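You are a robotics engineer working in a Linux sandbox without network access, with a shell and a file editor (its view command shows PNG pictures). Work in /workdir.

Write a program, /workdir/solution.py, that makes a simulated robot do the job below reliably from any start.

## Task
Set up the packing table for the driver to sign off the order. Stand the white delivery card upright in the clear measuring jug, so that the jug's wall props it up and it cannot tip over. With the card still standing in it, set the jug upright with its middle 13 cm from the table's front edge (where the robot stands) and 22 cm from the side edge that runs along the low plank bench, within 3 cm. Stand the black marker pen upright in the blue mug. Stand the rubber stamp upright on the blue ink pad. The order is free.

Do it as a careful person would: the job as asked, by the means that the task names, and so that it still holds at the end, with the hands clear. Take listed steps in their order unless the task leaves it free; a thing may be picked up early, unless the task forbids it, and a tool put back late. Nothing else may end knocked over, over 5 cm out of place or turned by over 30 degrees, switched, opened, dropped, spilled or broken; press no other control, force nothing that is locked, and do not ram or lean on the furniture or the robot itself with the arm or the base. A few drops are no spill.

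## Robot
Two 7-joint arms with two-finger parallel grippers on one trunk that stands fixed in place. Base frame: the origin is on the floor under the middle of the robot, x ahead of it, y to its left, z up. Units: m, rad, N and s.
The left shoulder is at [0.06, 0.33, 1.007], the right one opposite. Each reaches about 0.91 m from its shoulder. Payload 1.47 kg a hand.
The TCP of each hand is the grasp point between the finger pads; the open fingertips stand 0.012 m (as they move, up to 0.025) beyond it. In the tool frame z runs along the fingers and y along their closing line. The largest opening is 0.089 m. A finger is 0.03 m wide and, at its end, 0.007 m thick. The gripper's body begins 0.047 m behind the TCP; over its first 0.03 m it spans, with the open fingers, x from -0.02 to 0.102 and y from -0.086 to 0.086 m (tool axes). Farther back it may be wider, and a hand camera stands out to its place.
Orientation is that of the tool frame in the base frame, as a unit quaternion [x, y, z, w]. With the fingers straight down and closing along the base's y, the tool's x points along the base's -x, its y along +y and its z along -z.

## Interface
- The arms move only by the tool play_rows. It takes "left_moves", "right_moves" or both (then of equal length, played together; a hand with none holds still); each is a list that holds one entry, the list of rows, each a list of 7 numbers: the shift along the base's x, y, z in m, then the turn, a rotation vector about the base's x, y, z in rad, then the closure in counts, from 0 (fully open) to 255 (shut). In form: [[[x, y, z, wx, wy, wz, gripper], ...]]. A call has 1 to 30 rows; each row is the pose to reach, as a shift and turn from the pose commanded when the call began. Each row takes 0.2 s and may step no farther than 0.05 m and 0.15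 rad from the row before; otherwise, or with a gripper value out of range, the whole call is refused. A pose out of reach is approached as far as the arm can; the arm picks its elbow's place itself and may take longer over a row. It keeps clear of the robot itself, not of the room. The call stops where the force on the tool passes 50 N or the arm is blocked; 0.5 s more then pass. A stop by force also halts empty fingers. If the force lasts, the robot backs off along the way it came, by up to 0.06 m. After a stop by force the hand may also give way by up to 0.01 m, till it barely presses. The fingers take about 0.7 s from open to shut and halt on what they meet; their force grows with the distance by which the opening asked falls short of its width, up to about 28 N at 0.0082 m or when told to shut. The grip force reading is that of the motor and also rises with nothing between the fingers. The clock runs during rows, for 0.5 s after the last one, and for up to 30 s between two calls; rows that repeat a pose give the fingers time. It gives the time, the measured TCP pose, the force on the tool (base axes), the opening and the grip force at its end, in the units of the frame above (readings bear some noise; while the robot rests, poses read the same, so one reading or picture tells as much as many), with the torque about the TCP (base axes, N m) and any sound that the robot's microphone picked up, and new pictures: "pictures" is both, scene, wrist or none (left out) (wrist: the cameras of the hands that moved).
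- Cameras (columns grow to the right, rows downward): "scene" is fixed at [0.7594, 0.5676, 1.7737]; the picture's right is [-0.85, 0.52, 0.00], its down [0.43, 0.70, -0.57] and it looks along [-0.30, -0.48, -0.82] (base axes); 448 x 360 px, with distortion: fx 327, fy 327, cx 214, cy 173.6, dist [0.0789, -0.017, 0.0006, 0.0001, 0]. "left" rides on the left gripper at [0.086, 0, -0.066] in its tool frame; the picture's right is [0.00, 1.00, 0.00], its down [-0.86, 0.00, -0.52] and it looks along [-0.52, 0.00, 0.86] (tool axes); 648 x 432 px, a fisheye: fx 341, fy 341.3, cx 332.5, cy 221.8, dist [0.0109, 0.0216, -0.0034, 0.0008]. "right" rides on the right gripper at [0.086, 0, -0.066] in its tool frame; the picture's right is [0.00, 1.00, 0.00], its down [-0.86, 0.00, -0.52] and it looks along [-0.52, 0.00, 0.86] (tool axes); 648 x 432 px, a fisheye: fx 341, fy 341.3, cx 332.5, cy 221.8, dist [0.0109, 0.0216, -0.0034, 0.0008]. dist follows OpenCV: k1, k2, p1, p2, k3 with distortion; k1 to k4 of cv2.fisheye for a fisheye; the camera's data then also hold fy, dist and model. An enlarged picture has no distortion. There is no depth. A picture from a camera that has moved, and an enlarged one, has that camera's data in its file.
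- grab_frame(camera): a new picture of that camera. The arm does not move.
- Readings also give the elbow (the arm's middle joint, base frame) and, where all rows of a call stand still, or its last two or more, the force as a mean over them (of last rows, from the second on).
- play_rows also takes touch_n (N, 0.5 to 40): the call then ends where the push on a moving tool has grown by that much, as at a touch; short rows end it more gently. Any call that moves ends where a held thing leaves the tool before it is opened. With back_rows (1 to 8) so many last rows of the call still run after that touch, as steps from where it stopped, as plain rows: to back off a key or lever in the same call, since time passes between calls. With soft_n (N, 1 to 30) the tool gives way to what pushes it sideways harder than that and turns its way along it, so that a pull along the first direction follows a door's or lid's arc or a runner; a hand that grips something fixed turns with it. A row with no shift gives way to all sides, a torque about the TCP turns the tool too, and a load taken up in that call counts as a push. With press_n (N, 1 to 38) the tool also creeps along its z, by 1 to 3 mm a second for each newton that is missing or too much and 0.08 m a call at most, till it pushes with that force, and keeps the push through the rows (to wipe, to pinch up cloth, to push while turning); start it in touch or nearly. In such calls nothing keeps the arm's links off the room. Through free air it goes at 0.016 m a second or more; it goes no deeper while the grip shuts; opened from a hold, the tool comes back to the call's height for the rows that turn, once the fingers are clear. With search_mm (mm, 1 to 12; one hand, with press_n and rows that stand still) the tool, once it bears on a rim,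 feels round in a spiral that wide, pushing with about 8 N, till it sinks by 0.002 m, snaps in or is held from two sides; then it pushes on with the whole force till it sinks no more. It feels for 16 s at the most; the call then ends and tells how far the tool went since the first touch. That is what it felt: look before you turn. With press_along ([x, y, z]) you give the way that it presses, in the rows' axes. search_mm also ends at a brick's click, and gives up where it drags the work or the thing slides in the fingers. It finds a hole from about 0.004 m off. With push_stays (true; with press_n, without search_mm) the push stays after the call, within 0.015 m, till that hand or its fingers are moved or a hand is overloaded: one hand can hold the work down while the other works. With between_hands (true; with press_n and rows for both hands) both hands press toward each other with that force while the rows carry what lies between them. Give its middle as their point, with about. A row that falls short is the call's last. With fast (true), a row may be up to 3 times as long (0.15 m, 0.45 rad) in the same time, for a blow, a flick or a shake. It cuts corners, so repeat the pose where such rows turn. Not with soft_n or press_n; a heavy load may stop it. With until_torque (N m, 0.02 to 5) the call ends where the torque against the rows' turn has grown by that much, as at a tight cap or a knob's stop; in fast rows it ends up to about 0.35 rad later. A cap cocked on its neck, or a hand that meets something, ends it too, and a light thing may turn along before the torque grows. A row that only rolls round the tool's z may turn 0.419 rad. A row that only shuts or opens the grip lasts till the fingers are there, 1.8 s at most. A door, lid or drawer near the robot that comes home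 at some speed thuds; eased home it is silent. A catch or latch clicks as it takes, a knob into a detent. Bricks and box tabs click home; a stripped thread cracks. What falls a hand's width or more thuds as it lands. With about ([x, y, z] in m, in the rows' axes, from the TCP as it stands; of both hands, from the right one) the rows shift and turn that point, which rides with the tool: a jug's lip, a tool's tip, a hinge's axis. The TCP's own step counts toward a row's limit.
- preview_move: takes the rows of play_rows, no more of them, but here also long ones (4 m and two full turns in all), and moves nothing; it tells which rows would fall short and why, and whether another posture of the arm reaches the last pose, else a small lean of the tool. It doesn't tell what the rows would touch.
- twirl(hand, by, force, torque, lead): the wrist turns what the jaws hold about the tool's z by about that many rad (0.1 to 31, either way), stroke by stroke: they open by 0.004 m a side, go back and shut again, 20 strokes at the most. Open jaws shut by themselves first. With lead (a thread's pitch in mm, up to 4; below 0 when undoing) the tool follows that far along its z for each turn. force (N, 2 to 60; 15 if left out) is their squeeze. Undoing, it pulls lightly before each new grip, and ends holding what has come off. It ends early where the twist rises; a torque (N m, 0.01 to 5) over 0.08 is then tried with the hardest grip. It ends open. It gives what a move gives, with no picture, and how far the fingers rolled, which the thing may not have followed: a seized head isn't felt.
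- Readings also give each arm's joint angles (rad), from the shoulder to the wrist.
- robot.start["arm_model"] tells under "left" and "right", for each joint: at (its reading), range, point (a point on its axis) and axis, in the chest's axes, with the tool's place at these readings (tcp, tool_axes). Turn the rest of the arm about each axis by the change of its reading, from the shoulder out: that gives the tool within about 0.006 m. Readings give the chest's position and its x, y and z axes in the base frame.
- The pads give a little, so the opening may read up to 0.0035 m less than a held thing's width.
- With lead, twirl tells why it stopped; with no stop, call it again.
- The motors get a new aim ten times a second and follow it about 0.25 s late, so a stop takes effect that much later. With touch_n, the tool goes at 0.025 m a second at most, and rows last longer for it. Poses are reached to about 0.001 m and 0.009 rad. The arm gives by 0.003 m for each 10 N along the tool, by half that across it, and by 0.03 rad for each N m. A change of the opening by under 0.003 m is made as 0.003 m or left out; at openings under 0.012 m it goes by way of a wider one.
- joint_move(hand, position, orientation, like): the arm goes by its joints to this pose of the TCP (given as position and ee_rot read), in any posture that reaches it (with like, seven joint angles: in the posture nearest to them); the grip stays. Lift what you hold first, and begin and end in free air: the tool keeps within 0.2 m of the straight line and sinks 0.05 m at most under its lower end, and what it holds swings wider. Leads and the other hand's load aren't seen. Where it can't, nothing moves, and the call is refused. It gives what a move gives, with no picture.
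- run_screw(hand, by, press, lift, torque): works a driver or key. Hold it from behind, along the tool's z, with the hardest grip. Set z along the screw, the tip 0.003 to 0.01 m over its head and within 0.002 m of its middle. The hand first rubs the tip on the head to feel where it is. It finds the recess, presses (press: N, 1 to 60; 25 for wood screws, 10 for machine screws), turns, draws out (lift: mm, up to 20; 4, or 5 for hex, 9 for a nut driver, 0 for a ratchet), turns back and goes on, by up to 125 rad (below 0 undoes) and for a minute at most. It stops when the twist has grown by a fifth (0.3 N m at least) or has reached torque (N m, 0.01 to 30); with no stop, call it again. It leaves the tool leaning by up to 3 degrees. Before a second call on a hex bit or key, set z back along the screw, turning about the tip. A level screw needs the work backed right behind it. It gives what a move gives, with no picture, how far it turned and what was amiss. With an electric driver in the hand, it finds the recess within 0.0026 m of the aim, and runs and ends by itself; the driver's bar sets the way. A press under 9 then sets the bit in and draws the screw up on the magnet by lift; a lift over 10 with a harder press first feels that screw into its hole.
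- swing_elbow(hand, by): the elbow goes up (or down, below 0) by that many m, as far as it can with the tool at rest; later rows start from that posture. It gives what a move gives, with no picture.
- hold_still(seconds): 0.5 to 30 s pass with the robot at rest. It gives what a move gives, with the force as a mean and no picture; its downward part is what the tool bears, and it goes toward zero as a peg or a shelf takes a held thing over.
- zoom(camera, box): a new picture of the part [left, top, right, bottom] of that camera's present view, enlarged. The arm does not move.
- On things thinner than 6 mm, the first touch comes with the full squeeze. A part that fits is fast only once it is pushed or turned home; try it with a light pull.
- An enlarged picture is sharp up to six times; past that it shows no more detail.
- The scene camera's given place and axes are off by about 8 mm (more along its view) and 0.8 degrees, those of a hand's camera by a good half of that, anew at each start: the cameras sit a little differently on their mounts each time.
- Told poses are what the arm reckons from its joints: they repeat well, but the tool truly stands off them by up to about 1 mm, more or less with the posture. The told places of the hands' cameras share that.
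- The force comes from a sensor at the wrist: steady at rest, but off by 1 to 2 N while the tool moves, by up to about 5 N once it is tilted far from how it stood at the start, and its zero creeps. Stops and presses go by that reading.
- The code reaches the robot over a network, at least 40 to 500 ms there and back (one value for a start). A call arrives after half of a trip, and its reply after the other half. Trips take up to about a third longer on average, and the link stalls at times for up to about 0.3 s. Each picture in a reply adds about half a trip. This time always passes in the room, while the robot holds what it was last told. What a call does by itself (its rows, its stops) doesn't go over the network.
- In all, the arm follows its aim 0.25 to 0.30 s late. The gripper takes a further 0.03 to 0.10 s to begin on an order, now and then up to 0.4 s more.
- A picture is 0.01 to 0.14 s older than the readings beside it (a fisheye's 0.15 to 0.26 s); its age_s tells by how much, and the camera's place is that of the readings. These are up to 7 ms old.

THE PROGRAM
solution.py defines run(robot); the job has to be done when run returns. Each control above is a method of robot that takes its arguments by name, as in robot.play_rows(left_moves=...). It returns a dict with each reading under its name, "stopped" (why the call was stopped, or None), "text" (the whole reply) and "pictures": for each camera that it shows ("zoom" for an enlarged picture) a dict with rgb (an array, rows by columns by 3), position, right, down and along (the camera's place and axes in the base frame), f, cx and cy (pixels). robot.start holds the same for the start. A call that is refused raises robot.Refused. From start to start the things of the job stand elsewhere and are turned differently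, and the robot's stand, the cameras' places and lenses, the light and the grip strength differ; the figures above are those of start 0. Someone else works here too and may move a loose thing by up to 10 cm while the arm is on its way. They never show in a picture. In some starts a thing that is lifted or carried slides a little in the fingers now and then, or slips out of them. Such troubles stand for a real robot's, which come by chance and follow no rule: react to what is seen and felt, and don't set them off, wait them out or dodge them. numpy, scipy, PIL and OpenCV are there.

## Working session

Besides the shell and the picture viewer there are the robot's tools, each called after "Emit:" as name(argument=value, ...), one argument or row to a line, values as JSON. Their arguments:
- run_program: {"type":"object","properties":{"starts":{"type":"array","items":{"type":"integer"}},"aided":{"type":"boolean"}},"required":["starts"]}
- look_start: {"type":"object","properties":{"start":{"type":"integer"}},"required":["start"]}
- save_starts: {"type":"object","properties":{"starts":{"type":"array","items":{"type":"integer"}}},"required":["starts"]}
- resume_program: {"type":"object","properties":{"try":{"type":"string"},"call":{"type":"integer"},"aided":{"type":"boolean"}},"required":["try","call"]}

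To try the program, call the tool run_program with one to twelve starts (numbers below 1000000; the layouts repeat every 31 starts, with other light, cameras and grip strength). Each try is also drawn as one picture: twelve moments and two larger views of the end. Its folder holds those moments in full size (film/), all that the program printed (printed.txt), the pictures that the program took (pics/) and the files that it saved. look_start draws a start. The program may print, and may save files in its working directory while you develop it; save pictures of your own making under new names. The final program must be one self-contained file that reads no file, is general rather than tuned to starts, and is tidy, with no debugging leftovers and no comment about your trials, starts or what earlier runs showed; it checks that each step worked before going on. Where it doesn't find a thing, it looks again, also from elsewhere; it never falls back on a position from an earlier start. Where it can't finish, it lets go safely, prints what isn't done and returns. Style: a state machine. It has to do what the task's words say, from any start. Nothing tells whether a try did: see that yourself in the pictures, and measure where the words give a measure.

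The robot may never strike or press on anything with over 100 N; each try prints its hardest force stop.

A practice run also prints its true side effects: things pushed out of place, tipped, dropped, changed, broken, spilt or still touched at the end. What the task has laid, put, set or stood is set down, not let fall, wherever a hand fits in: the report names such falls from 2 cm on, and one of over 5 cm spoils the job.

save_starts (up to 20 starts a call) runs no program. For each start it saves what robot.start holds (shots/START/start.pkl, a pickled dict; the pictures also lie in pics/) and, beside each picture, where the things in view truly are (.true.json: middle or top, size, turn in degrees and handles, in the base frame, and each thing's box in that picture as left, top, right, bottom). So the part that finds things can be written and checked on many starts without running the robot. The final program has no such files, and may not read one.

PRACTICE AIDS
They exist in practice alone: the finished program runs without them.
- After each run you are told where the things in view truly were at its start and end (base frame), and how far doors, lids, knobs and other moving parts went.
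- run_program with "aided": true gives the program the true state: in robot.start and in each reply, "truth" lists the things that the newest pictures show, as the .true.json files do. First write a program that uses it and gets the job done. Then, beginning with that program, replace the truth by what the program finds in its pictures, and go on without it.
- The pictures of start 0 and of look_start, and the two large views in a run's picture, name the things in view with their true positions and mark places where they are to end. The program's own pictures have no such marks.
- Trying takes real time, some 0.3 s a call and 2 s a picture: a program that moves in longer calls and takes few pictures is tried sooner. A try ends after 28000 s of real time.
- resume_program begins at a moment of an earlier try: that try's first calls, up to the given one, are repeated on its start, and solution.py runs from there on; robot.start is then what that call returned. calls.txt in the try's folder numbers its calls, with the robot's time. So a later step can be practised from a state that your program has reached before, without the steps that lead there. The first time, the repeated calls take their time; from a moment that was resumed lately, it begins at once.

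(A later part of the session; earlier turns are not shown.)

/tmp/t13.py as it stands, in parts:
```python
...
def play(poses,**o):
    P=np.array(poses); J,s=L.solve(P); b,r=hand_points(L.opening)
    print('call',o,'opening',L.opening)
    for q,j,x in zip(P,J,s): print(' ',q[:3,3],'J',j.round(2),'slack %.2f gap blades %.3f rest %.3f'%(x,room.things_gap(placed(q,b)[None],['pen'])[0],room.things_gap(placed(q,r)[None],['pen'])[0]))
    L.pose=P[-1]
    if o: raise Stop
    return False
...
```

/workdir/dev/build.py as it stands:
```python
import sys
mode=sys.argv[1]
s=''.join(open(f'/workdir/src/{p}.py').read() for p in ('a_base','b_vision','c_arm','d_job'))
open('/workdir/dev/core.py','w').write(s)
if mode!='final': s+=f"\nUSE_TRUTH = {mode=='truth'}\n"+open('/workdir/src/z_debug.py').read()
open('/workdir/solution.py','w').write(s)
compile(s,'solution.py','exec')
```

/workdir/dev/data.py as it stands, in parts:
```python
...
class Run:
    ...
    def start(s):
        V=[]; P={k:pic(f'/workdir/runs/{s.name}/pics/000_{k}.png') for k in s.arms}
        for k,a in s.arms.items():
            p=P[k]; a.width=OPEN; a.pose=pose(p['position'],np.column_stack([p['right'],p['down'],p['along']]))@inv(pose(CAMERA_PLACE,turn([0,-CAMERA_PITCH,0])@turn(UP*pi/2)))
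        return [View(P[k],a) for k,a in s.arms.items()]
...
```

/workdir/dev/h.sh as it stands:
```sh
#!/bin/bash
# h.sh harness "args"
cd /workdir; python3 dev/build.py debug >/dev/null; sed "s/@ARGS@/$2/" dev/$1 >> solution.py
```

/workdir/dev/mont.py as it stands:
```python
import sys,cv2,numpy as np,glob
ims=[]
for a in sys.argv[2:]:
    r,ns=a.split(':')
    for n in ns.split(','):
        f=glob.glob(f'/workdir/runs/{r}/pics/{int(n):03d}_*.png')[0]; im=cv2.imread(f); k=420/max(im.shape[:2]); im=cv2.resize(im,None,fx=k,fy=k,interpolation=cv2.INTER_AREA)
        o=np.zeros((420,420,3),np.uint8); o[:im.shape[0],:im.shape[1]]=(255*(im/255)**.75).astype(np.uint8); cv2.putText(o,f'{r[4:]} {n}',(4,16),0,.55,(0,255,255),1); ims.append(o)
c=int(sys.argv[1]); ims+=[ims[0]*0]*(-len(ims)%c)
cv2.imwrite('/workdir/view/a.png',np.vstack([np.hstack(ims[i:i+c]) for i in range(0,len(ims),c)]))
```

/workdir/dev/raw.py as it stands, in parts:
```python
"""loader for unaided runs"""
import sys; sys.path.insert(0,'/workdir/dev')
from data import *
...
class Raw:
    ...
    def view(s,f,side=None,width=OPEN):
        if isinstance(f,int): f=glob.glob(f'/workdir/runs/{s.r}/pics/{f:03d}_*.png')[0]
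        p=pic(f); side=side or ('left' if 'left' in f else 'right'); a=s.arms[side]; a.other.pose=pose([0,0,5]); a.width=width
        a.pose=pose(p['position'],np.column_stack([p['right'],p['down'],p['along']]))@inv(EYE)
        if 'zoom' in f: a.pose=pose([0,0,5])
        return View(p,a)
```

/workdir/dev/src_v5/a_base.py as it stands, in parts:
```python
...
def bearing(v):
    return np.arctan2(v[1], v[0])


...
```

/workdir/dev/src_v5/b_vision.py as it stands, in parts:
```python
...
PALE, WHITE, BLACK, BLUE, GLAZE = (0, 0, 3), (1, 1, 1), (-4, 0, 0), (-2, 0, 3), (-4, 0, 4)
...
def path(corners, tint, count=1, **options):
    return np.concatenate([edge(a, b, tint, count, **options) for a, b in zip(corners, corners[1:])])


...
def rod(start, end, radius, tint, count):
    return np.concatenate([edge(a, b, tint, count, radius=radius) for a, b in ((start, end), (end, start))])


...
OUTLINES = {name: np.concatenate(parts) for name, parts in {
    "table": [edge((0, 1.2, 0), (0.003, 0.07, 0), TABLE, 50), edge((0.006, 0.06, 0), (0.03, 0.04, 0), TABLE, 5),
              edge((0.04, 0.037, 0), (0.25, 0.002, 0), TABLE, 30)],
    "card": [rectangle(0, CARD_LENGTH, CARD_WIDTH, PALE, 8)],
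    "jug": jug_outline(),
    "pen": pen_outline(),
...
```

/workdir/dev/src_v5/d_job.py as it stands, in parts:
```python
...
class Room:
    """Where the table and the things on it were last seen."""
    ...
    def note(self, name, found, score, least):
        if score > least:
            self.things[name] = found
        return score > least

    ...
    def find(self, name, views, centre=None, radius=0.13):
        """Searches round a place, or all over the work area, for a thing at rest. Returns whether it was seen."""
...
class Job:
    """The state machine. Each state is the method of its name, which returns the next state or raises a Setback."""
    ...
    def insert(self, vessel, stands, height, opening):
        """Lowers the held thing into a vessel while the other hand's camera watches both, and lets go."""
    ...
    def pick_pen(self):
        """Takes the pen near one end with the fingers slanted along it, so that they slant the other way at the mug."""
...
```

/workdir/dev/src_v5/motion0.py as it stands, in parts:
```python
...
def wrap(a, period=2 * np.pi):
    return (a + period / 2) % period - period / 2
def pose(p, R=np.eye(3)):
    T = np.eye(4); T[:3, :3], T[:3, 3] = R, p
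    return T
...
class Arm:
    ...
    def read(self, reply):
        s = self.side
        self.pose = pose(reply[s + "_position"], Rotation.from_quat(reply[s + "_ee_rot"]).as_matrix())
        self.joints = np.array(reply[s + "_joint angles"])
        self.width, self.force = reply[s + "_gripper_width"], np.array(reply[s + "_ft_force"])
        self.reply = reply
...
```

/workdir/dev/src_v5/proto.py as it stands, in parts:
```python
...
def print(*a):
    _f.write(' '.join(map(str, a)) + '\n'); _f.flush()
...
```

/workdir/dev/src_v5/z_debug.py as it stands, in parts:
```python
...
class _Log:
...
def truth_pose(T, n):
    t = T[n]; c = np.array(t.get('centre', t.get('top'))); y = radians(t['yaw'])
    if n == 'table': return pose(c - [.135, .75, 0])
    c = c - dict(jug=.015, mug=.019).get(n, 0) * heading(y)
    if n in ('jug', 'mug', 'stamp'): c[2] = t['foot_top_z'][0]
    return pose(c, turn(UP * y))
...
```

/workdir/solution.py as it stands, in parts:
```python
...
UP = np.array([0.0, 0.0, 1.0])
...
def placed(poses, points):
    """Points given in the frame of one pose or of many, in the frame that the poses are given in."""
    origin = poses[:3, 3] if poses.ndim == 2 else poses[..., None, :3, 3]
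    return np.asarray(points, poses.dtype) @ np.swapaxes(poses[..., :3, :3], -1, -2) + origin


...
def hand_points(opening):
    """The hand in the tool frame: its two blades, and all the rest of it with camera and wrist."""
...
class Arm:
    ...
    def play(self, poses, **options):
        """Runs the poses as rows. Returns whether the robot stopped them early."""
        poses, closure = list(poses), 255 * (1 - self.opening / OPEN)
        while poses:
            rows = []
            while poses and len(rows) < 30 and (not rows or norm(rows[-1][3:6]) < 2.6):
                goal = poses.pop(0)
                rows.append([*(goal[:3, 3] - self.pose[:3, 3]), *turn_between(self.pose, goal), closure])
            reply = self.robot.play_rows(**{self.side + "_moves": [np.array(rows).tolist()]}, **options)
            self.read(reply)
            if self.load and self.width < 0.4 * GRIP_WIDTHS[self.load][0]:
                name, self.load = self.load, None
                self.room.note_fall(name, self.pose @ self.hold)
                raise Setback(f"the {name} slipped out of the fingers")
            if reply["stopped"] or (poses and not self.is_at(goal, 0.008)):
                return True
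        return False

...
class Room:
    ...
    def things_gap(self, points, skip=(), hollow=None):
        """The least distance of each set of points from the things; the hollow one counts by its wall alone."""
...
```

View /workdir/view/a.png

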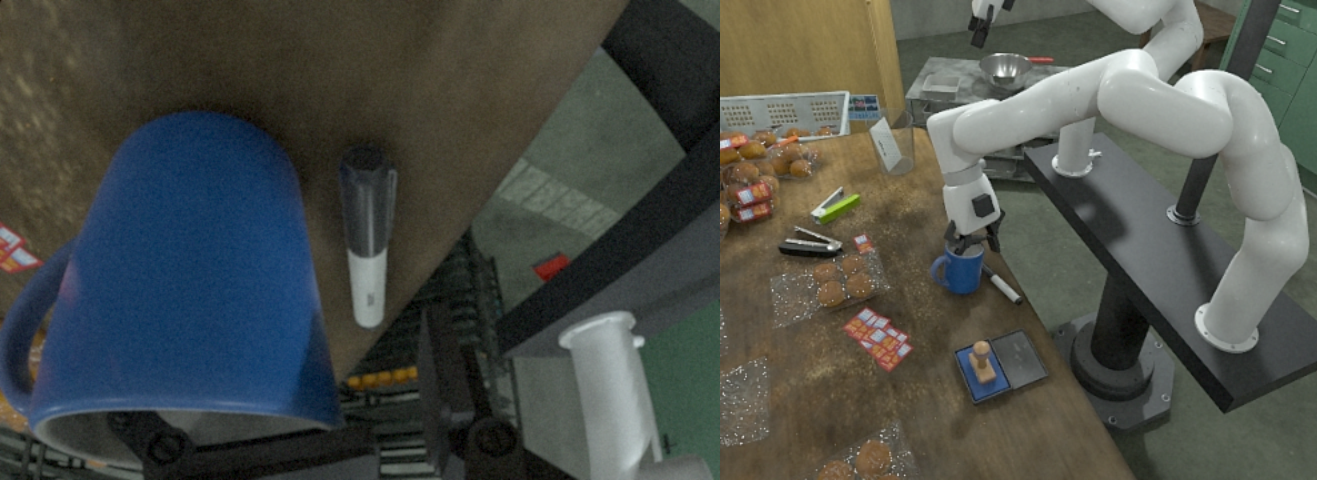

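```bash
cd /workdir && cat > dev/h_160.py <<'EOF'

def run(robot):
    robot.start['pictures'] = {k: robot.grab_frame(camera=k)['pictures'][k] for k in ('left', 'right')}
    rb = _Log(robot); _RB.append(rb); job = rb.job = Job(rb); room = job.room
    rb.note(robot.grab_frame(camera='scene'))
    room.table = truth_pose({'table': dict(top=[.585, .1, .82], yaw=-90)}, 'table')
    room.things = {k: truth_pose(rb.T, k) for k in ('mug', 'pen')}
    job.locate = lambda *a: None; job.seek = lambda *a: True
    L = job.left; play = L.play
    log('start', L.pose[:3, 3], robot.start['left_joint angles'], rb.T['mug']['centre'])
    class Stop(Exception): pass
    def steps(poses, **o):
        for i in range(0, len(poses), @ARGS@): play(poses[i:i + @ARGS@])
        raise Stop
    L.play = steps
    try: job.pick_pen()
    except Stop: pass
    _b.print(open('log.txt').read())
EOF
bash dev/h.sh h_160.py 2
```

```text
(no output)
```

Emit:
resume_program(
  try="034_start160",
  call=118,
  aided=true,
)

```text
start 160: the program crashed; ended at 310 s after 0 calls; force stops 0; side effects: none; picture: runs/036_start160/film.png
truly, at the start (base frame, m): delivery card middle [0.537, -0.306, 0.821], turned -134.0 degrees; measuring jug middle [0.592, -0.04, 0.892], turned -90.0 degrees; packing table front top [0.585, 0.1, 0.82], turned -90.0 degrees; marker pen middle [0.49, 0.09, 0.829], turned -74.0 degrees; mug middle [0.598, 0.116, 0.867], turned -11.0 degrees; rubber stamp middle [0.535, 0.414, 0.859], turned 19.0 degrees; ink pad top [0.602, 0.267, 0.834], turned 90.0 degrees
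truly, at the end (base frame, m): delivery card middle [0.597, -0.442, 0.885], turned -44.0 degrees; measuring jug middle [0.581, -0.44, 0.892], turned -89.0 degrees; packing table front top [0.585, 0.1, 0.82], turned -90.0 degrees; marker pen middle [0.49, 0.09, 0.829], turned -74.0 degrees; mug middle [0.598, 0.116, 0.867], turned -11.0 degrees; rubber stamp middle [0.602, 0.268, 0.873], turned 91.0 degrees; ink pad top [0.602, 0.267, 0.834], turned 90.0 degrees; ink pad middle [0.566, 0.267, 0.828], turned 90.0 degrees; paper label middle [0.732, 0.122, 0.82], its own corners [[0.725, 0.156, 0.821], [0.701, 0.137, 0.82], [0.739, 0.088, 0.82], [0.763, 0.107, 0.82]], 100% lying open; paper label middle [0.736, 0.168, 0.82], its own corners [[0.702, 0.165, 0.82], [0.717, 0.139, 0.82], [0.77, 0.17, 0.82], [0.755, 0.196, 0.82]], 100% lying open; paper label middle [0.74, 0.15, 0.82], its own corners [[0.707, 0.141, 0.82], [0.726, 0.118, 0.82], [0.773, 0.158, 0.82], [0.754, 0.181, 0.821]], 100% lying open; paper label middle [0.743, 0.105, 0.821], its own corners [[0.742, 0.139, 0.821], [0.715, 0.125, 0.821], [0.744, 0.07, 0.82], [0.771, 0.085, 0.82]], 100% lying open; paper label middle [0.748, 0.126, 0.821], its own corners [[0.752, 0.092, 0.821], [0.777, 0.108, 0.821], [0.744, 0.16, 0.821], [0.719, 0.144, 0.821]], 100% lying open; paper label middle [0.758, 0.096, 0.821], its own corners [[0.725, 0.085, 0.821], [0.746, 0.064, 0.82], [0.791, 0.107, 0.82], [0.77, 0.128, 0.821]], 100% lying open; paper label middle [0.768, 0.132, 0.82], its own corners [[0.768, 0.097, 0.82], [0.795, 0.111, 0.82], [0.768, 0.166, 0.821], [0.741, 0.153, 0.821]], 100% lying open; paper label middle [0.776, 0.078, 0.821], its own corners [[0.743, 0.069, 0.821], [0.762, 0.046, 0.82], [0.809, 0.086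, 0.82], [0.79, 0.109, 0.821]], 100% lying open
truly, parts that move: green stapler cover turns from 4 (shut) to 125 (open) degrees: 4.5 at the start, 4.5 to 4.5 on the way, 4.5 at the end; green stapler magazine turns from 14 (shut) to 0 (open) degrees: 14 at the start, 14 to 14 on the way, 14 at the end; black stapler magazine turns from 14 (shut) to 0 (open) degrees: 14 at the start, 14 to 14 on the way, 14 at the end; staple drawer slides from 0 (shut) to 300 (open) mm: 0 at the start, 0 to 0 on the way, 0 at the end; black stapler cover turns from 4 (shut) to 125 (open) degrees: 4.5 at the start, 4.5 to 4.5 on the way, 4.5 at the end; label drawer slides from 0 (shut) to 300 (open) mm: 0 at the start, 0 to 0 on the way, 0 at the end
Traceback (most recent call last):
  File "solution.py", line 1498
    for i in range(0, len(poses), 2): play(poses[i:i + @ARGS@])
                                                       ^
SyntaxError: invalid syntax
```

```bash
cd /workdir && sed -i 's|s/@ARGS@/$2/|s/@ARGS@/$2/g|' dev/h.sh && bash dev/h.sh h_160.py 2 && python3 -m py_compile solution.py && echo ok
```

```text
ok
```

Emit:
resume_program(
  try="034_start160",
  call=118,
  aided=true,
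)

```text
start 160: the program ran to its end; ended at 320 s after 10 calls; force stops 1, the hardest at 50 N; side effects: mug was pushed out of place; mug is still touched; picture: runs/037_start160/film.png
truly, at the start (base frame, m): delivery card middle [0.537, -0.306, 0.821], turned -134.0 degrees; measuring jug middle [0.592, -0.04, 0.892], turned -90.0 degrees; packing table front top [0.585, 0.1, 0.82], turned -90.0 degrees; marker pen middle [0.49, 0.09, 0.829], turned -74.0 degrees; mug middle [0.598, 0.116, 0.867], turned -11.0 degrees; rubber stamp middle [0.535, 0.414, 0.859], turned 19.0 degrees; ink pad top [0.602, 0.267, 0.834], turned 90.0 degrees
truly, at the end (base frame, m): delivery card middle [0.597, -0.442, 0.885], turned -44.0 degrees; measuring jug middle [0.581, -0.44, 0.892], turned -89.0 degrees; packing table front top [0.585, 0.1, 0.82], turned -90.0 degrees; marker pen middle [0.49, 0.09, 0.829], turned -74.0 degrees; mug middle [0.572, 0.056, 0.878], turned 1.0 degrees; rubber stamp middle [0.602, 0.268, 0.873], turned 91.0 degrees; ink pad top [0.602, 0.267, 0.834], turned 90.0 degrees; ink pad middle [0.566, 0.267, 0.828], turned 90.0 degrees; paper label middle [0.732, 0.122, 0.82], its own corners [[0.725, 0.156, 0.821], [0.701, 0.137, 0.82], [0.739, 0.088, 0.82], [0.763, 0.107, 0.82]], 100% lying open; paper label middle [0.743, 0.105, 0.821], its own corners [[0.742, 0.139, 0.821], [0.715, 0.125, 0.821], [0.744, 0.07, 0.82], [0.771, 0.085, 0.82]], 100% lying open; paper label middle [0.748, 0.126, 0.821], its own corners [[0.752, 0.092, 0.821], [0.777, 0.108, 0.821], [0.744, 0.16, 0.821], [0.719, 0.144, 0.821]], 100% lying open; paper label middle [0.74, 0.15, 0.82], its own corners [[0.707, 0.141, 0.82], [0.726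, 0.118, 0.82], [0.773, 0.158, 0.82], [0.754, 0.181, 0.821]], 100% lying open; paper label middle [0.758, 0.096, 0.821], its own corners [[0.725, 0.085, 0.821], [0.746, 0.064, 0.82], [0.791, 0.107, 0.82], [0.77, 0.128, 0.821]], 100% lying open; sweet bun middle [0.763, -0.012, 0.838]; paper label middle [0.736, 0.168, 0.82], its own corners [[0.702, 0.165, 0.82], [0.717, 0.139, 0.82], [0.77, 0.17, 0.82], [0.755, 0.196, 0.82]], 100% lying open; paper label middle [0.776, 0.078, 0.821], its own corners [[0.743, 0.069, 0.821], [0.762, 0.046, 0.82], [0.809, 0.086, 0.82], [0.79, 0.109, 0.821]], 100% lying open
start [0.445 0.116 1.014] [0.737, -0.415, -0.215, 2.443, -0.133, 0.703, 0.094] [0.598, 0.116, 0.867]
   plan pick_pen 3 of 264 slack 0.74 gap 0.006 cost -0.91
1 312.5 l [0.4535, 0.1052, 1.0099] w 0.0452 F [0.1, -0.5, 0.2] J [0.8, -0.3, -0.2, 2.3, -0.1, 0.8, 0.0] E 1.30/1.30 pick_pen/take/travel/move/steps  
2 313.7 l [0.4695, 0.0855, 0.9964] w 0.0448 F [0.3, 0.0, 0.2] J [0.8, -0.1, -0.2, 2.1, -0.1, 1.0, -0.2] E 1.30/1.30 pick_pen/take/travel/move/steps  
3 314.9 l [0.4837, 0.0684, 0.9801] w 0.0452 F [0.4, -0.1, 0.1] J [0.8, 0.1, -0.2, 1.9, -0.1, 1.1, -0.3] E 1.30/1.29 pick_pen/take/travel/move/steps  
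4 316.1 l [0.4953, 0.0559, 0.9566] w 0.0452 F [0.4, -0.3, 0.4] J [0.8, 0.3, -0.2, 1.7, -0.1, 1.3, -0.4] E 1.27/1.27 pick_pen/take/travel/move/steps  
      * mug [0.587, 0.054, 0.868] -7.0 0 [0.82, 0.915]
5 317.5 l [0.5026, 0.0445, 0.9333] w 0.0468 F [-0.5, 0.9, 5.9] J [0.8, 0.5, -0.2, 1.5, -0.2, 1.5, -0.6] E 1.24/1.24 pick_pen/take/travel/move/steps  
      * mug [0.579, 0.042, 0.874] -5.0 9 [0.816, 0.932]
6 318.8 l [0.5052, 0.0419, 0.9178] w 0.0519 F [0.4, -0.2, 2.0] J [0.8, 0.5, -0.2, 1.4, -0.2, 1.5, -0.6] E 1.23/1.23 pick_pen/take/travel/move/steps stopped in row 2 (left hand): the force on the tool passed its limit at 50 N (the readings are from after the stop); the commanded pose is now the mea ['stops so far: 1, the hardest at 50 N']
      * mug [0.572, 0.048, 0.877] -1.0 13 [0.817, 0.937]
7 320.0 l [0.5031, 0.0428, 0.8991] w 0.0456 F [1.1, -0.8, 0.8] J [0.8, 0.6, -0.2, 1.5, -0.2, 1.5, -0.6] E 1.23/1.23 pick_pen/take/travel/move/steps  ['stops so far: 1, the hardest at 50 N']
      * mug [0.572, 0.056, 0.878] 1.0 14 [0.815, 0.94]
```

```bash
cd /workdir; sed -e 's/for i in range(0, len(poses), @ARGS@): play(poses\[i:i + @ARGS@\])/[play(poses[i:i + 2]) for i in range(0, 8, 2)]; play([L.pose] * 10); play([shifted(L.pose, UP * .03)] * 3)/' dev/h_160.py > dev/h_160b.py && bash dev/h.sh h_160b.py 2 && python3 -m py_compile solution.py && tail -9 solution.py
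```

```text
    log('start', L.pose[:3, 3], robot.start['left_joint angles'], rb.T['mug']['centre'])
    class Stop(Exception): pass
    def steps(poses, **o):
        [play(poses[i:i + 2]) for i in range(0, 8, 2)]; play([L.pose] * 10); play([shifted(L.pose, UP * .03)] * 3)
        raise Stop
    L.play = steps
    try: job.pick_pen()
    except Stop: pass
    _b.print(open('log.txt').read())
```

Emit:
resume_program(
  try="034_start160",
  call=118,
  aided=true,
)

```text
start 160: the program ran to its end; ended at 321 s after 9 calls; force stops 0; side effects: none; picture: runs/038_start160/film.png
truly, at the start (base frame, m): delivery card middle [0.537, -0.306, 0.821], turned -134.0 degrees; measuring jug middle [0.592, -0.04, 0.892], turned -90.0 degrees; packing table front top [0.585, 0.1, 0.82], turned -90.0 degrees; marker pen middle [0.49, 0.09, 0.829], turned -74.0 degrees; mug middle [0.598, 0.116, 0.867], turned -11.0 degrees; rubber stamp middle [0.535, 0.414, 0.859], turned 19.0 degrees; ink pad top [0.602, 0.267, 0.834], turned 90.0 degrees
truly, at the end (base frame, m): delivery card middle [0.597, -0.442, 0.885], turned -44.0 degrees; measuring jug middle [0.581, -0.44, 0.892], turned -89.0 degrees; packing table front top [0.585, 0.1, 0.82], turned -90.0 degrees; marker pen middle [0.49, 0.09, 0.829], turned -74.0 degrees; mug middle [0.585, 0.046, 0.867], turned -7.0 degrees; rubber stamp middle [0.602, 0.268, 0.873], turned 91.0 degrees; ink pad top [0.602, 0.267, 0.834], turned 90.0 degrees; ink pad middle [0.566, 0.267, 0.828], turned 90.0 degrees; paper label middle [0.732, 0.122, 0.82], its own corners [[0.725, 0.156, 0.821], [0.701, 0.137, 0.82], [0.739, 0.088, 0.82], [0.763, 0.107, 0.82]], 100% lying open; paper label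 middle [0.743, 0.105, 0.821], its own corners [[0.742, 0.139, 0.821], [0.715, 0.125, 0.821], [0.744, 0.07, 0.82], [0.771, 0.085, 0.82]], 100% lying open; paper label middle [0.748, 0.126, 0.821], its own corners [[0.752, 0.092, 0.821], [0.777, 0.108, 0.821], [0.744, 0.16, 0.821], [0.719, 0.144, 0.821]], 100% lying open; paper label middle [0.74, 0.15, 0.82], its own corners [[0.707, 0.141, 0.82], [0.726, 0.118, 0.82], [0.773, 0.158, 0.82], [0.754, 0.181, 0.821]], 100% lying open; paper label middle [0.758, 0.096, 0.821], its own corners [[0.725, 0.085, 0.821], [0.746, 0.064, 0.82], [0.791, 0.107, 0.82], [0.77, 0.128, 0.821]], 100% lying open; sweet bun middle [0.763, -0.012, 0.838]; paper label middle [0.736, 0.168, 0.82], its own corners [[0.702, 0.165, 0.82], [0.717, 0.139, 0.82], [0.77, 0.17, 0.82], [0.755, 0.196, 0.82]], 100% lying open; paper label middle [0.776, 0.078, 0.821], its own corners [[0.743, 0.069, 0.821], [0.762, 0.046, 0.82], [0.809, 0.086, 0.82], [0.79, 0.109, 0.821]], 100% lying open
start [0.445 0.116 1.014] [0.737, -0.415, -0.215, 2.443, -0.133, 0.703, 0.094] [0.598, 0.116, 0.867]
   plan pick_pen 3 of 264 slack 0.74 gap 0.006 cost -0.91
1 313.3 l [0.4535, 0.1054, 1.0098] w 0.0452 F [0.0, 0.2, 0.1] J [0.8, -0.3, -0.2, 2.3, -0.1, 0.8, 0.0] E 1.30/1.30 pick_pen/take/travel/move/steps  
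2 314.6 l [0.4692, 0.0856, 0.9969] w 0.0452 F [-0.1, 0.0, 0.1] J [0.8, -0.1, -0.2, 2.1, -0.1, 1.0, -0.1] E 1.30/1.30 pick_pen/take/travel/move/steps  
3 315.8 l [0.4836, 0.0692, 0.9788] w 0.0452 F [0.2, -0.2, 0.2] J [0.8, 0.1, -0.2, 1.9, -0.1, 1.1, -0.3] E 1.30/1.29 pick_pen/take/travel/move/steps  
4 317.0 l [0.495, 0.0545, 0.9571] w 0.0452 F [0.2, -0.3, 0.0] J [0.8, 0.3, -0.2, 1.7, -0.1, 1.3, -0.4] E 1.27/1.27 pick_pen/take/travel/move/steps  
      * mug [0.587, 0.054, 0.868] -7.0 0 [0.82, 0.915]
5 319.9 l [0.4947, 0.0548, 0.9568] w 0.0448 F [0.0, -0.3, 0.1] J [0.8, 0.3, -0.2, 1.7, -0.1, 1.3, -0.4] E 1.27/1.27 pick_pen/take/travel/move/steps  
      * mug [0.585, 0.046, 0.867] -7.0 0 [0.82, 0.915]
6 321.3 l [0.4954, 0.0545, 0.9872] w 0.0452 F [0.2, -0.3, -0.1] J [0.8, 0.3, -0.2, 1.6, -0.1, 1.4, -0.5] E 1.28/1.28 pick_pen/take/travel/move/steps
```

```bash
cd /workdir && cp dev/final_v5.py solution.py; ls runs/034_start159/pics | grep png | sed -n 28,60p | tr '\n' ' '; echo; ls runs/034_start165/pics | grep png | sed -n 38,80p | tr '\n' ' '; echo; sed -n 140,200p runs/034_start165/calls.txt | tr '\n' ';' | sed 's/play_rows/P/g'
```

```text
120_left.png 126_zoom.png 129_zoom.png 131_zoom.png 133_zoom.png 135_zoom.png 139_left.png 147_zoom.png 150_zoom.png 158_zoom.png 161_zoom.png 163_zoom.png 166_right.png 168_right.png 171_right.png 174_left.png 176_left.png 178_left.png 182_right.png 184_right.png 186_right.png 189_left.png 191_left.png 194_left.png 196_zoom.png 198_zoom.png 200_zoom.png 206_right.png 208_right.png 210_right.png 213_left.png 215_left.png 218_left.png 
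176_zoom.png 178_zoom.png 180_zoom.png 182_zoom.png 186_left.png 192_zoom.png 194_zoom.png 197_zoom.png 203_zoom.png 205_zoom.png 208_zoom.png 210_zoom.png 213_left.png 220_zoom.png 223_zoom.png 231_zoom.png 233_zoom.png 235_zoom.png 237_zoom.png 241_zoom.png 244_zoom.png 246_zoom.png 248_zoom.png 250_zoom.png 254_zoom.png 256_zoom.png 259_zoom.png 261_zoom.png 263_zoom.png 265_zoom.png 267_zoom.png 270_zoom.png 272_zoom.png 275_zoom.png 
140 329.3 s P;141 329.4 s zoom;142 332.6 s P;143 332.7 s zoom;144 335.7 s P;145 335.8 s zoom;146 340.4 s P;147 340.5 s zoom;148 343.3 s P;149 343.4 s zoom;150 347.5 s P;151 350.6 s P;152 350.7 s grab_frame;153 352.2 s P;154 353.6 s P;155 355.0 s P;156 357.2 s P;157 361.1 s P;158 361.1 s zoom;159 364.1 s P;160 364.2 s zoom;161 367.7 s P;162 367.7 s zoom;163 373.6 s P;164 375.7 s P;165 376.7 s P;166 378.8 s P;167 383.7 s P;168 383.8 s zoom;169 386.8 s P;170 386.9 s zoom;171 391.6 s P;172 391.6 s zoom;173 394.5 s P;174 394.6 s zoom;175 398.9 s P;176 401.9 s P;177 402.0 s grab_frame;178 403.5 s P;179 405.3 s P;180 407.1 s P;181 413.8 s P;182 418.9 s P;183 418.9 s zoom;184 421.2 s P;185 424.4 s P;186 424.4 s zoom;187 427.8 s P;188 429.6 s P;189 430.8 s P;190 433.8 s P;191 438.9 s P;192 442.2 s P;193 442.2 s zoom;194 445.4 s P;195 445.4 s zoom;196 449.9 s P;197 450.0 s zoom;198 456.3 s P;199 456.3 s zoom;200 463.1 s P;
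```

```bash
cd /workdir && python3 dev/mont.py 4 034_start159:150,158,161,163 034_start165:180,182,186,192,194,197,203,205 && cat > /tmp/t14.py <<'EOF'
import sys; sys.path.insert(0,'/workdir/dev')
from raw import *
R=Raw('034_start159'); room=Room(); room.table=R.table; M=R.W['mug']
h=np.array([[0.05, 0, 0.078], [0.07, 0, 0.066], [0.07, 0, 0.045]]); NEW=C.OUTLINES['mug']
OLD=np.concatenate([NEW[:30],rod(*h[:2], 0.0065, BLUE, 4), rod(*h[1:], 0.0065, BLUE, 2)])
_f=C.fit
def spy(*x,**k):
    r=_f(*x,**k); spy.log.append(r); return r
C.fit=spy
for n in (133,158,161,163,196,198,200):
    v=R.view(n,'left'); o=[]
    for O in (OLD,NEW):
        C.OUTLINES['mug']=O; spy.log=[]; room.find('mug',[v],M[:3,3]); 
        o.append(' '.join('%.2f(%.0fmm %.0f)'%(s,1e3*norm(P[:2,3]-M[:2,3]),np.degrees(wrap(bearing(P[:3,0])-bearing(M[:3,0])))) for P,s in spy.log+[_f('mug',[v],[M],.002)]))
    print(n,' || '.join(o))
EOF
OMP_NUM_THREADS=1 python3 /tmp/t14.py
```

```text
133 0.54(2mm 136) 0.74(1mm -0) 0.74(1mm 0) || 0.40(1mm 136) 0.77(2mm -0) 0.77(2mm 0)
158 0.53(3mm 145) 0.75(2mm -1) 0.75(2mm 0) || 0.43(127mm 150) 0.43(127mm 105) 0.74(2mm 0)
161 0.28(84mm 126) 0.34(82mm 79) 0.68(2mm -0) || 0.40(170mm 144) 0.40(170mm 145) 0.71(2mm -0)
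163 0.50(3mm 155) 0.66(3mm 0) 0.66(3mm 0) || 0.34(3mm 148) 0.69(3mm 0) 0.69(3mm 0)
196 0.53(2mm 145) 0.75(2mm 0) 0.76(1mm -1) || 0.43(127mm 135) 0.43(127mm 150) 0.75(2mm -1)
198 0.33(144mm 121) 0.34(148mm 120) 0.68(1mm -0) || 0.39(162mm 142) 0.39(162mm 142) 0.71(2mm -0)
200 0.50(2mm 154) 0.66(3mm 0) 0.66(3mm 0) || 0.34(2mm 148) 0.69(3mm -0) 0.69(3mm 0)
```

View /workdir/view/a.png

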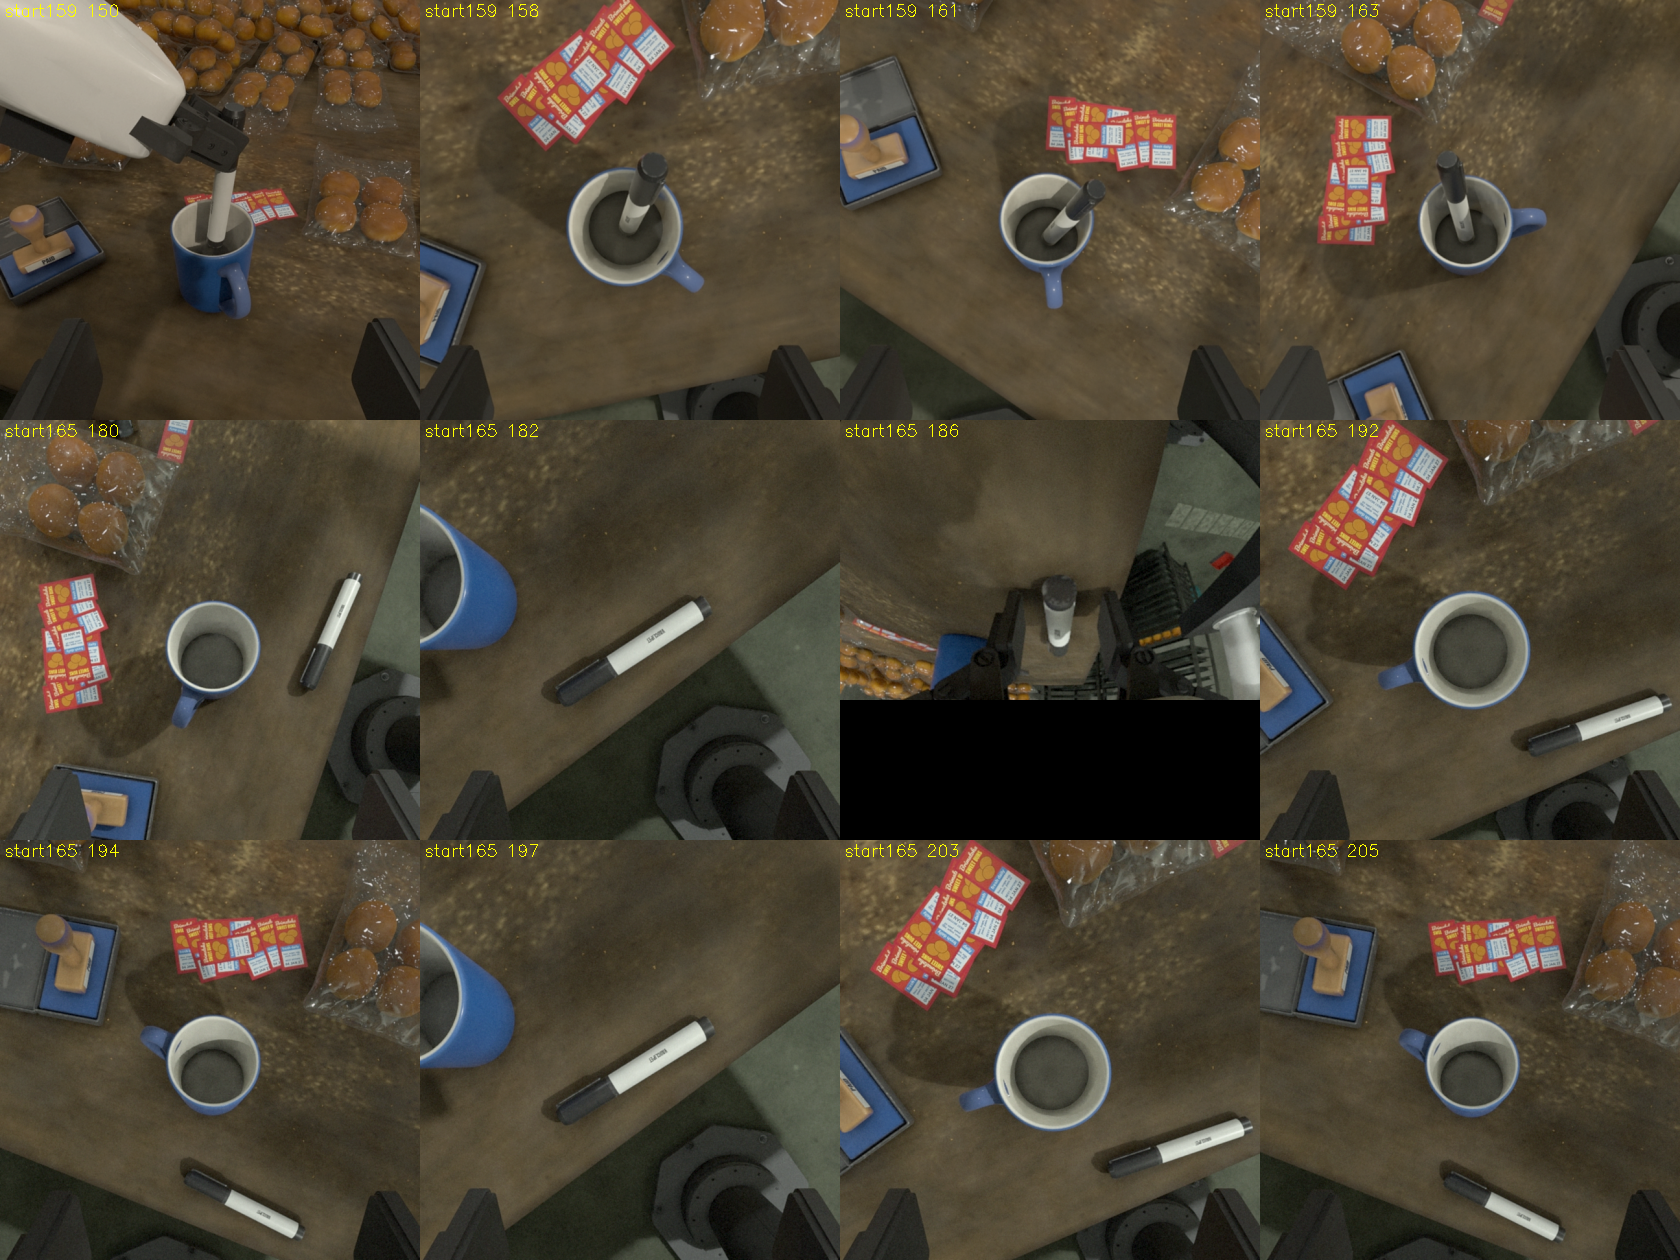

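```bash
cd /workdir; cat > dev/peek.py <<'EOF'
def run(robot):
    s = robot.start
    print("\n".join(l for l in s["text"].split("\n") if not l.startswith(("right", "chest")))[:1100])
    robot.grab_frame(camera="left")
    robot.grab_frame(camera="scene")
EOF
cp dev/peek.py solution.py
```

```text
(no output)
```

Emit:
resume_program(
  try="034_start165",
  call=164,
)

```text
start 165: the program ran to its end; ended at 376 s after 2 calls; force stops 1, the hardest at 50 N; side effects: mug is still touched; picture: runs/039_start165/film.png
truly, at the start (base frame, m): delivery card middle [0.579, -0.337, 0.821], turned -94.0 degrees; measuring jug middle [0.613, -0.08, 0.892], turned -90.0 degrees; packing table front top [0.585, 0.1, 0.82], turned -90.0 degrees; marker pen middle [0.494, 0.008, 0.829], turned 85.0 degrees; mug middle [0.605, 0.103, 0.867], turned 84.0 degrees; rubber stamp middle [0.565, 0.424, 0.859], turned 14.0 degrees; ink pad top [0.662, 0.266, 0.834], turned 11.0 degrees
truly, at the end (base frame, m): delivery card middle [0.59, -0.448, 0.885], turned 115.0 degrees; measuring jug middle [0.58, -0.441, 0.892], turned -91.0 degrees; packing table front top [0.585, 0.1, 0.82], turned -90.0 degrees; marker pen middle [0.493, 0.006, 0.829], turned 85.0 degrees; mug middle [0.605, 0.103, 0.868], turned 84.0 degrees; rubber stamp middle [0.664, 0.265, 0.873], turned 13.0 degrees; ink pad top [0.662, 0.266, 0.834], turned 11.0 degrees; paper label middle [0.732, 0.122, 0.82], its own corners [[0.725, 0.156, 0.821], [0.701, 0.137, 0.82], [0.739, 0.088, 0.82], [0.763, 0.107, 0.82]], 100% lying open; paper label middle [0.743, 0.105, 0.821], its own corners [[0.742, 0.139, 0.821], [0.715, 0.125, 0.821], [0.744, 0.07, 0.82], [0.771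, 0.085, 0.82]], 100% lying open; paper label middle [0.748, 0.126, 0.821], its own corners [[0.752, 0.092, 0.821], [0.777, 0.108, 0.821], [0.744, 0.16, 0.821], [0.719, 0.144, 0.821]], 100% lying open; paper label middle [0.74, 0.15, 0.82], its own corners [[0.707, 0.141, 0.82], [0.726, 0.118, 0.82], [0.773, 0.158, 0.82], [0.754, 0.181, 0.821]], 100% lying open; paper label middle [0.758, 0.096, 0.821], its own corners [[0.725, 0.085, 0.821], [0.746, 0.064, 0.82], [0.791, 0.107, 0.82], [0.77, 0.128, 0.821]], 100% lying open; paper label middle [0.736, 0.168, 0.82], its own corners [[0.702, 0.165, 0.82], [0.717, 0.139, 0.82], [0.77, 0.17, 0.82], [0.755, 0.196, 0.82]], 100% lying open; sweet bun middle [0.763, -0.012, 0.838]; staple drawer middle [0.662, -0.12, 0.725], slid to 0.0 (shut 0.0, open 0.3); paper label middle [0.776, 0.078, 0.821], its own corners [[0.743, 0.069, 0.821], [0.762, 0.046, 0.82], [0.809, 0.086, 0.82], [0.79, 0.109, 0.821]], 100% lying open
truly, parts that move: green stapler cover turns from 4 (shut) to 125 (open) degrees: 4.5 at the start, 4.5 to 4.5 on the way, 4.5 at the end; green stapler magazine turns from 14 (shut) to 0 (open) degrees: 14 at the start, 14 to 14 on the way, 14 at the end; black stapler magazine turns from 14 (shut) to 0 (open) degrees: 14 at the start, 14 to 14 on the way, 14 at the end; staple drawer slides from 0 (shut) to 300 (open) mm: 0 at the start, 0 to 0 on the way, 0 at the end; black stapler cover turns from 4 (shut) to 125 (open) degrees: 4.5 at the start, 4.5 to 4.5 on the way, 4.5 at the end; label drawer slides from 0 (shut) to 300 (open) mm: 0 at the start, 0 to 0 on the way, 0 at the end; orange stapler cover turns from 4 (shut) to 125 (open) degrees: 4.4 at the start, 4.4 to 4.4 on the way, 4.4 at the end
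clock: 375.7
left_position: [0.4946, 0.0524, 0.8741]
left_ee_rot: [0.722, 0.657, -0.159, 0.147]
left_ft_force: [-1.5, 0.7, 0.3]
left_ft_torque: [-0.14, -0.17, 0.05]
left_gripper_width: 0.0451
left_finger_force: 0.0
left_joint angles: [0.187, 0.197, 0.265, 2.159, 0.56, 0.714, 1.506]
left_elbow: [0.1628, 0.2969, 1.2843]
left joints allow a turn about the tool's z of: [5.585, -1.571]
stops so far: 1, the hardest at 50 N
stopped in row 4 (left hand): the force on the tool changed by as much as was asked; the commanded pose now lies on the row's line, as far along as the tool got
```

```bash
cd /workdir && cp dev/final_v5.py solution.py; python3 - <<'EOF'
import cv2,glob,numpy as np
ims=[]
for f in sorted(glob.glob('runs/039_start165/pics/*.png'))[-2:]:
    im=cv2.imread(f); im=cv2.resize(im,None,fx=480/im.shape[0],fy=480/im.shape[0]); ims.append((255*(im/255)**.7).astype(np.uint8))
cv2.imwrite('view/a.png',np.hstack(ims))
EOF
head -140 runs/034_start165/calls.txt | tr '\n' ';' | sed 's/ s play_rows/P/g; s/ s zoom/Z/g; s/ s grab_frame/G/g'
cat > /tmp/t15.py <<'EOF'
import sys; sys.path.insert(0,'/workdir/dev')
from raw import *
R=Raw('034_start165'); room=Room(); room.table=R.table; M=R.W['mug']
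_f=C.fit
def spy(*x,**k):
    r=_f(*x,**k); spy.log.append(r); return r
C.fit=spy
print()
for n in (176,178,180,192,194,203,205,208):
    v=R.view(n,'left'); spy.log=[]; ok=room.find('mug',[v],M[:3,3])
    print(n,ok,' '.join('%.2f(%.0fmm %.0f)'%(s,1e3*norm(P[:2,3]-M[:2,3]),np.degrees(wrap(bearing(P[:3,0])-bearing(M[:3,0])))) for P,s in spy.log))
T=pose([0.4946, 0.0524, 0.8741],Rotation.from_quat([0.722, 0.657, -0.159, 0.147]).as_matrix()); print(T[:3,:3])
room.things={'mug':M}; b,r=hand_points(.045); P=placed(T,r); g=np.array([room.things_gap(p[None,None])[0] for p in P]); i=np.argsort(g)[:4]; print(g[i],r[i],P[i])
print('mug in tool frame',placed(inv(T),M[:3,3]+.095*UP))
EOF
OMP_NUM_THREADS=1 python3 /tmp/t15.py
```

```text
1 5.4P;2 7.8P;3 12.8P;4 16.0P;5 16.1G;6 19.2P;7 19.2G;8 22.4P;9 22.4G;10 26.4P;11 30.0P;12 30.1G;13 33.0P;14 33.1G;15 36.0P;16 36.0G;17 52.6P;18 55.5P;19 55.5Z;20 58.0P;21 60.8P;22 62.5P;23 62.6G;24 64.3P;25 65.2P;26 67.1P;27 69.6P;28 69.7Z;29 72.3P;30 75.1P;31 76.8P;32 76.8G;33 78.5P;34 85.1P;35 91.6P;36 93.0P;37 95.0P;38 98.6P;39 98.7Z;40 101.3P;41 104.1P;42 105.8P;43 105.8G;44 107.5P;45 111.1P;46 113.1P;47 115.5P;48 115.6Z;49 121.0P;50 124.5P;51 127.8P;52 129.2P;53 131.6P;54 133.8P;55 135.4P;56 136.8P;57 139.0P;58 144.1P;59 147.4P;60 147.5Z;61 150.2P;62 152.9P;63 154.6P;64 154.7G;65 156.4P;66 161.3P;67 163.3P;68 165.8P;69 165.8Z;70 168.5P;71 171.2P;72 173.0P;73 173.0G;74 174.7P;75 177.1P;76 179.0P;77 181.6P;78 181.6Z;79 187.0P;80 190.6P;81 193.9P;82 195.2P;83 197.6P;84 199.8P;85 206.5P;86 213.1P;87 214.1P;88 218.3P;89 218.4Z;90 220.8P;91 223.9P;92 223.9Z;93 229.5P;94 231.7P;95 232.9P;96 235.8P;97 240.2P;98 242.1P;99 242.2Z;100 245.4P;101 245.4Z;102 251.2P;103 251.3Z;104 258.1P;105 259.2P;106 259.3Z;107 263.2P;108 263.3Z;109 267.2P;110 270.6P;111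 270.7G;112 272.3P;113 274.0P;114 280.5P;115 280.6G;116 282.8P;117 284.6P;118 286.0P;119 288.2P;120 292.7P;121 292.7Z;122 295.6P;123 298.9P;124 299.0Z;125 301.6P;126 301.6Z;127 304.5P;128 308.0P;129 308.0G;130 310.1P;131 311.9P;132 316.3P;133 316.4G;134 318.4P;135 320.3P;136 321.5P;137 323.7P;138 326.2P;139 326.2Z;140 329.3P;
176 False 0.51(138mm -90) 0.51(138mm -90)
178 False 0.42(145mm -88) 0.43(145mm -59)
180 True 0.42(2mm -93) 0.76(2mm 3)
192 False 0.56(138mm -75) 0.56(138mm -75)
194 False 0.44(145mm -88) 0.44(145mm -59)
203 False 0.53(138mm -90) 0.53(138mm -120)
205 False 0.44(145mm -88) 0.44(145mm -89)
208 True 0.41(2mm -92) 0.76(2mm -1)
[[ 0.086   0.9956 -0.0364]
 [ 0.9021 -0.0933 -0.4213]
 [-0.4228  0.0033 -0.9062]]
[0.0037 0.0045 0.0067 0.0087] [[ 0.02    0.0625 -0.0482]
 [ 0.02    0.0625 -0.0347]
 [ 0.02    0.0625 -0.0617]
 [ 0.      0.0625 -0.0482]] [[0.5603 0.0849 0.9095]
 [0.5598 0.0792 0.8973]
 [0.5608 0.0906 0.9217]
 [0.5586 0.0669 0.918 ]]
mug in tool frame [ 0.0206  0.1051 -0.0544]
```

View /workdir/view/a.png

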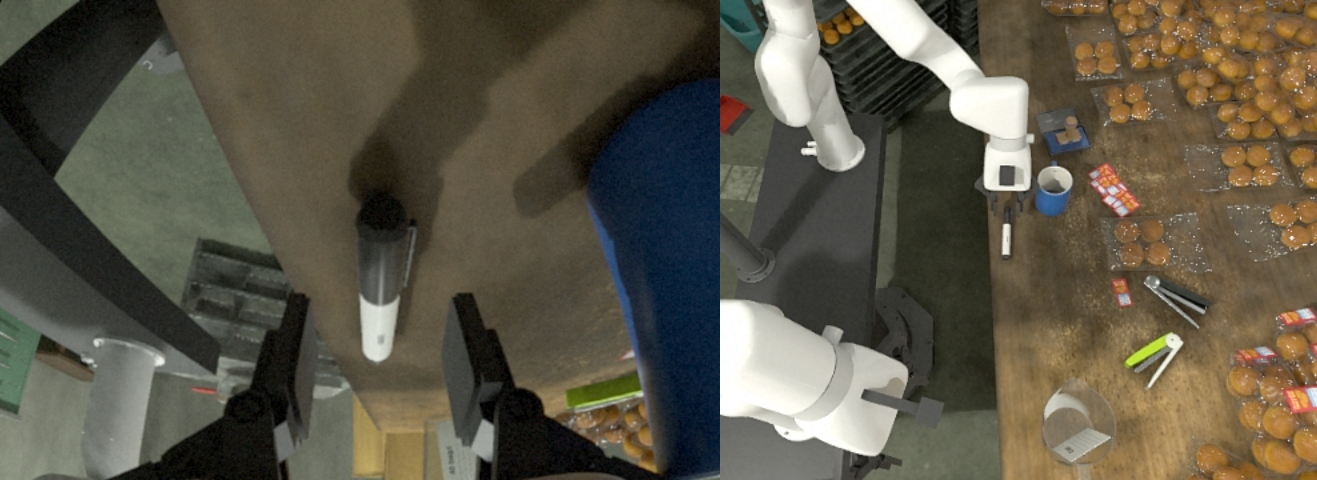

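```bash
cd /workdir; ls runs/034_start163/pics | grep png | sed -n 10,50p | sed 's/.png//' | tr '\n' ' '; echo; sed -n 95,165p runs/034_start163/calls.txt | tr '\n' ';' | sed 's/ s play_rows/P/g; s/ s zoom/Z/g; s/ s grab_frame/G/g'; cp dev/peek.py solution.py
```

```text
025_zoom 030_right 036_zoom 041_right 049_zoom 054_right 060_zoom 076_zoom 081_right 087_zoom 092_right 098_zoom 111_zoom 117_right 124_zoom 129_right 134_zoom 147_zoom 157_zoom 159_zoom 162_left 167_left 173_zoom 175_zoom 178_zoom 180_zoom 182_zoom 185_left 193_zoom 196_zoom 204_zoom 206_zoom 209_zoom 211_zoom 214_zoom 218_zoom 220_zoom 222_zoom 224_right 226_right 228_right 
95 250.3P;96 252.5P;97 257.5P;98 257.7Z;99 260.7P;100 263.7P;101 265.7P;102 266.0G;103 268.0P;104 271.9P;105 274.3P;106 277.0P;107 277.2Z;108 283.0P;109 286.8P;110 290.3P;111 291.8P;112 294.4P;113 296.8P;114 303.7P;115 310.5P;116 311.5P;117 315.9P;118 316.2Z;119 323.5P;120 329.5P;121 330.9P;122 332.0P;123 334.4P;124 338.9P;125 343.6P;126 343.8Z;127 346.6P;128 346.8Z;129 351.7P;130 355.3P;131 355.6G;132 357.4P;133 359.4P;134 363.5P;135 363.7G;136 366.2P;137 368.4P;138 369.8P;139 372.2P;140 376.0P;141 376.2Z;142 379.5P;143 379.8Z;144 383.7P;145 383.9Z;146 387.2P;147 387.5Z;148 391.0P;149 391.3Z;150 396.4P;151 399.6P;152 400.0G;153 401.8P;154 403.8P;155 405.5P;156 412.4P;157 413.8P;158 419.3P;159 419.6Z;160 422.2P;161 425.4P;162 425.7Z;163 429.5P;164 431.9P;165 433.3P;
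```

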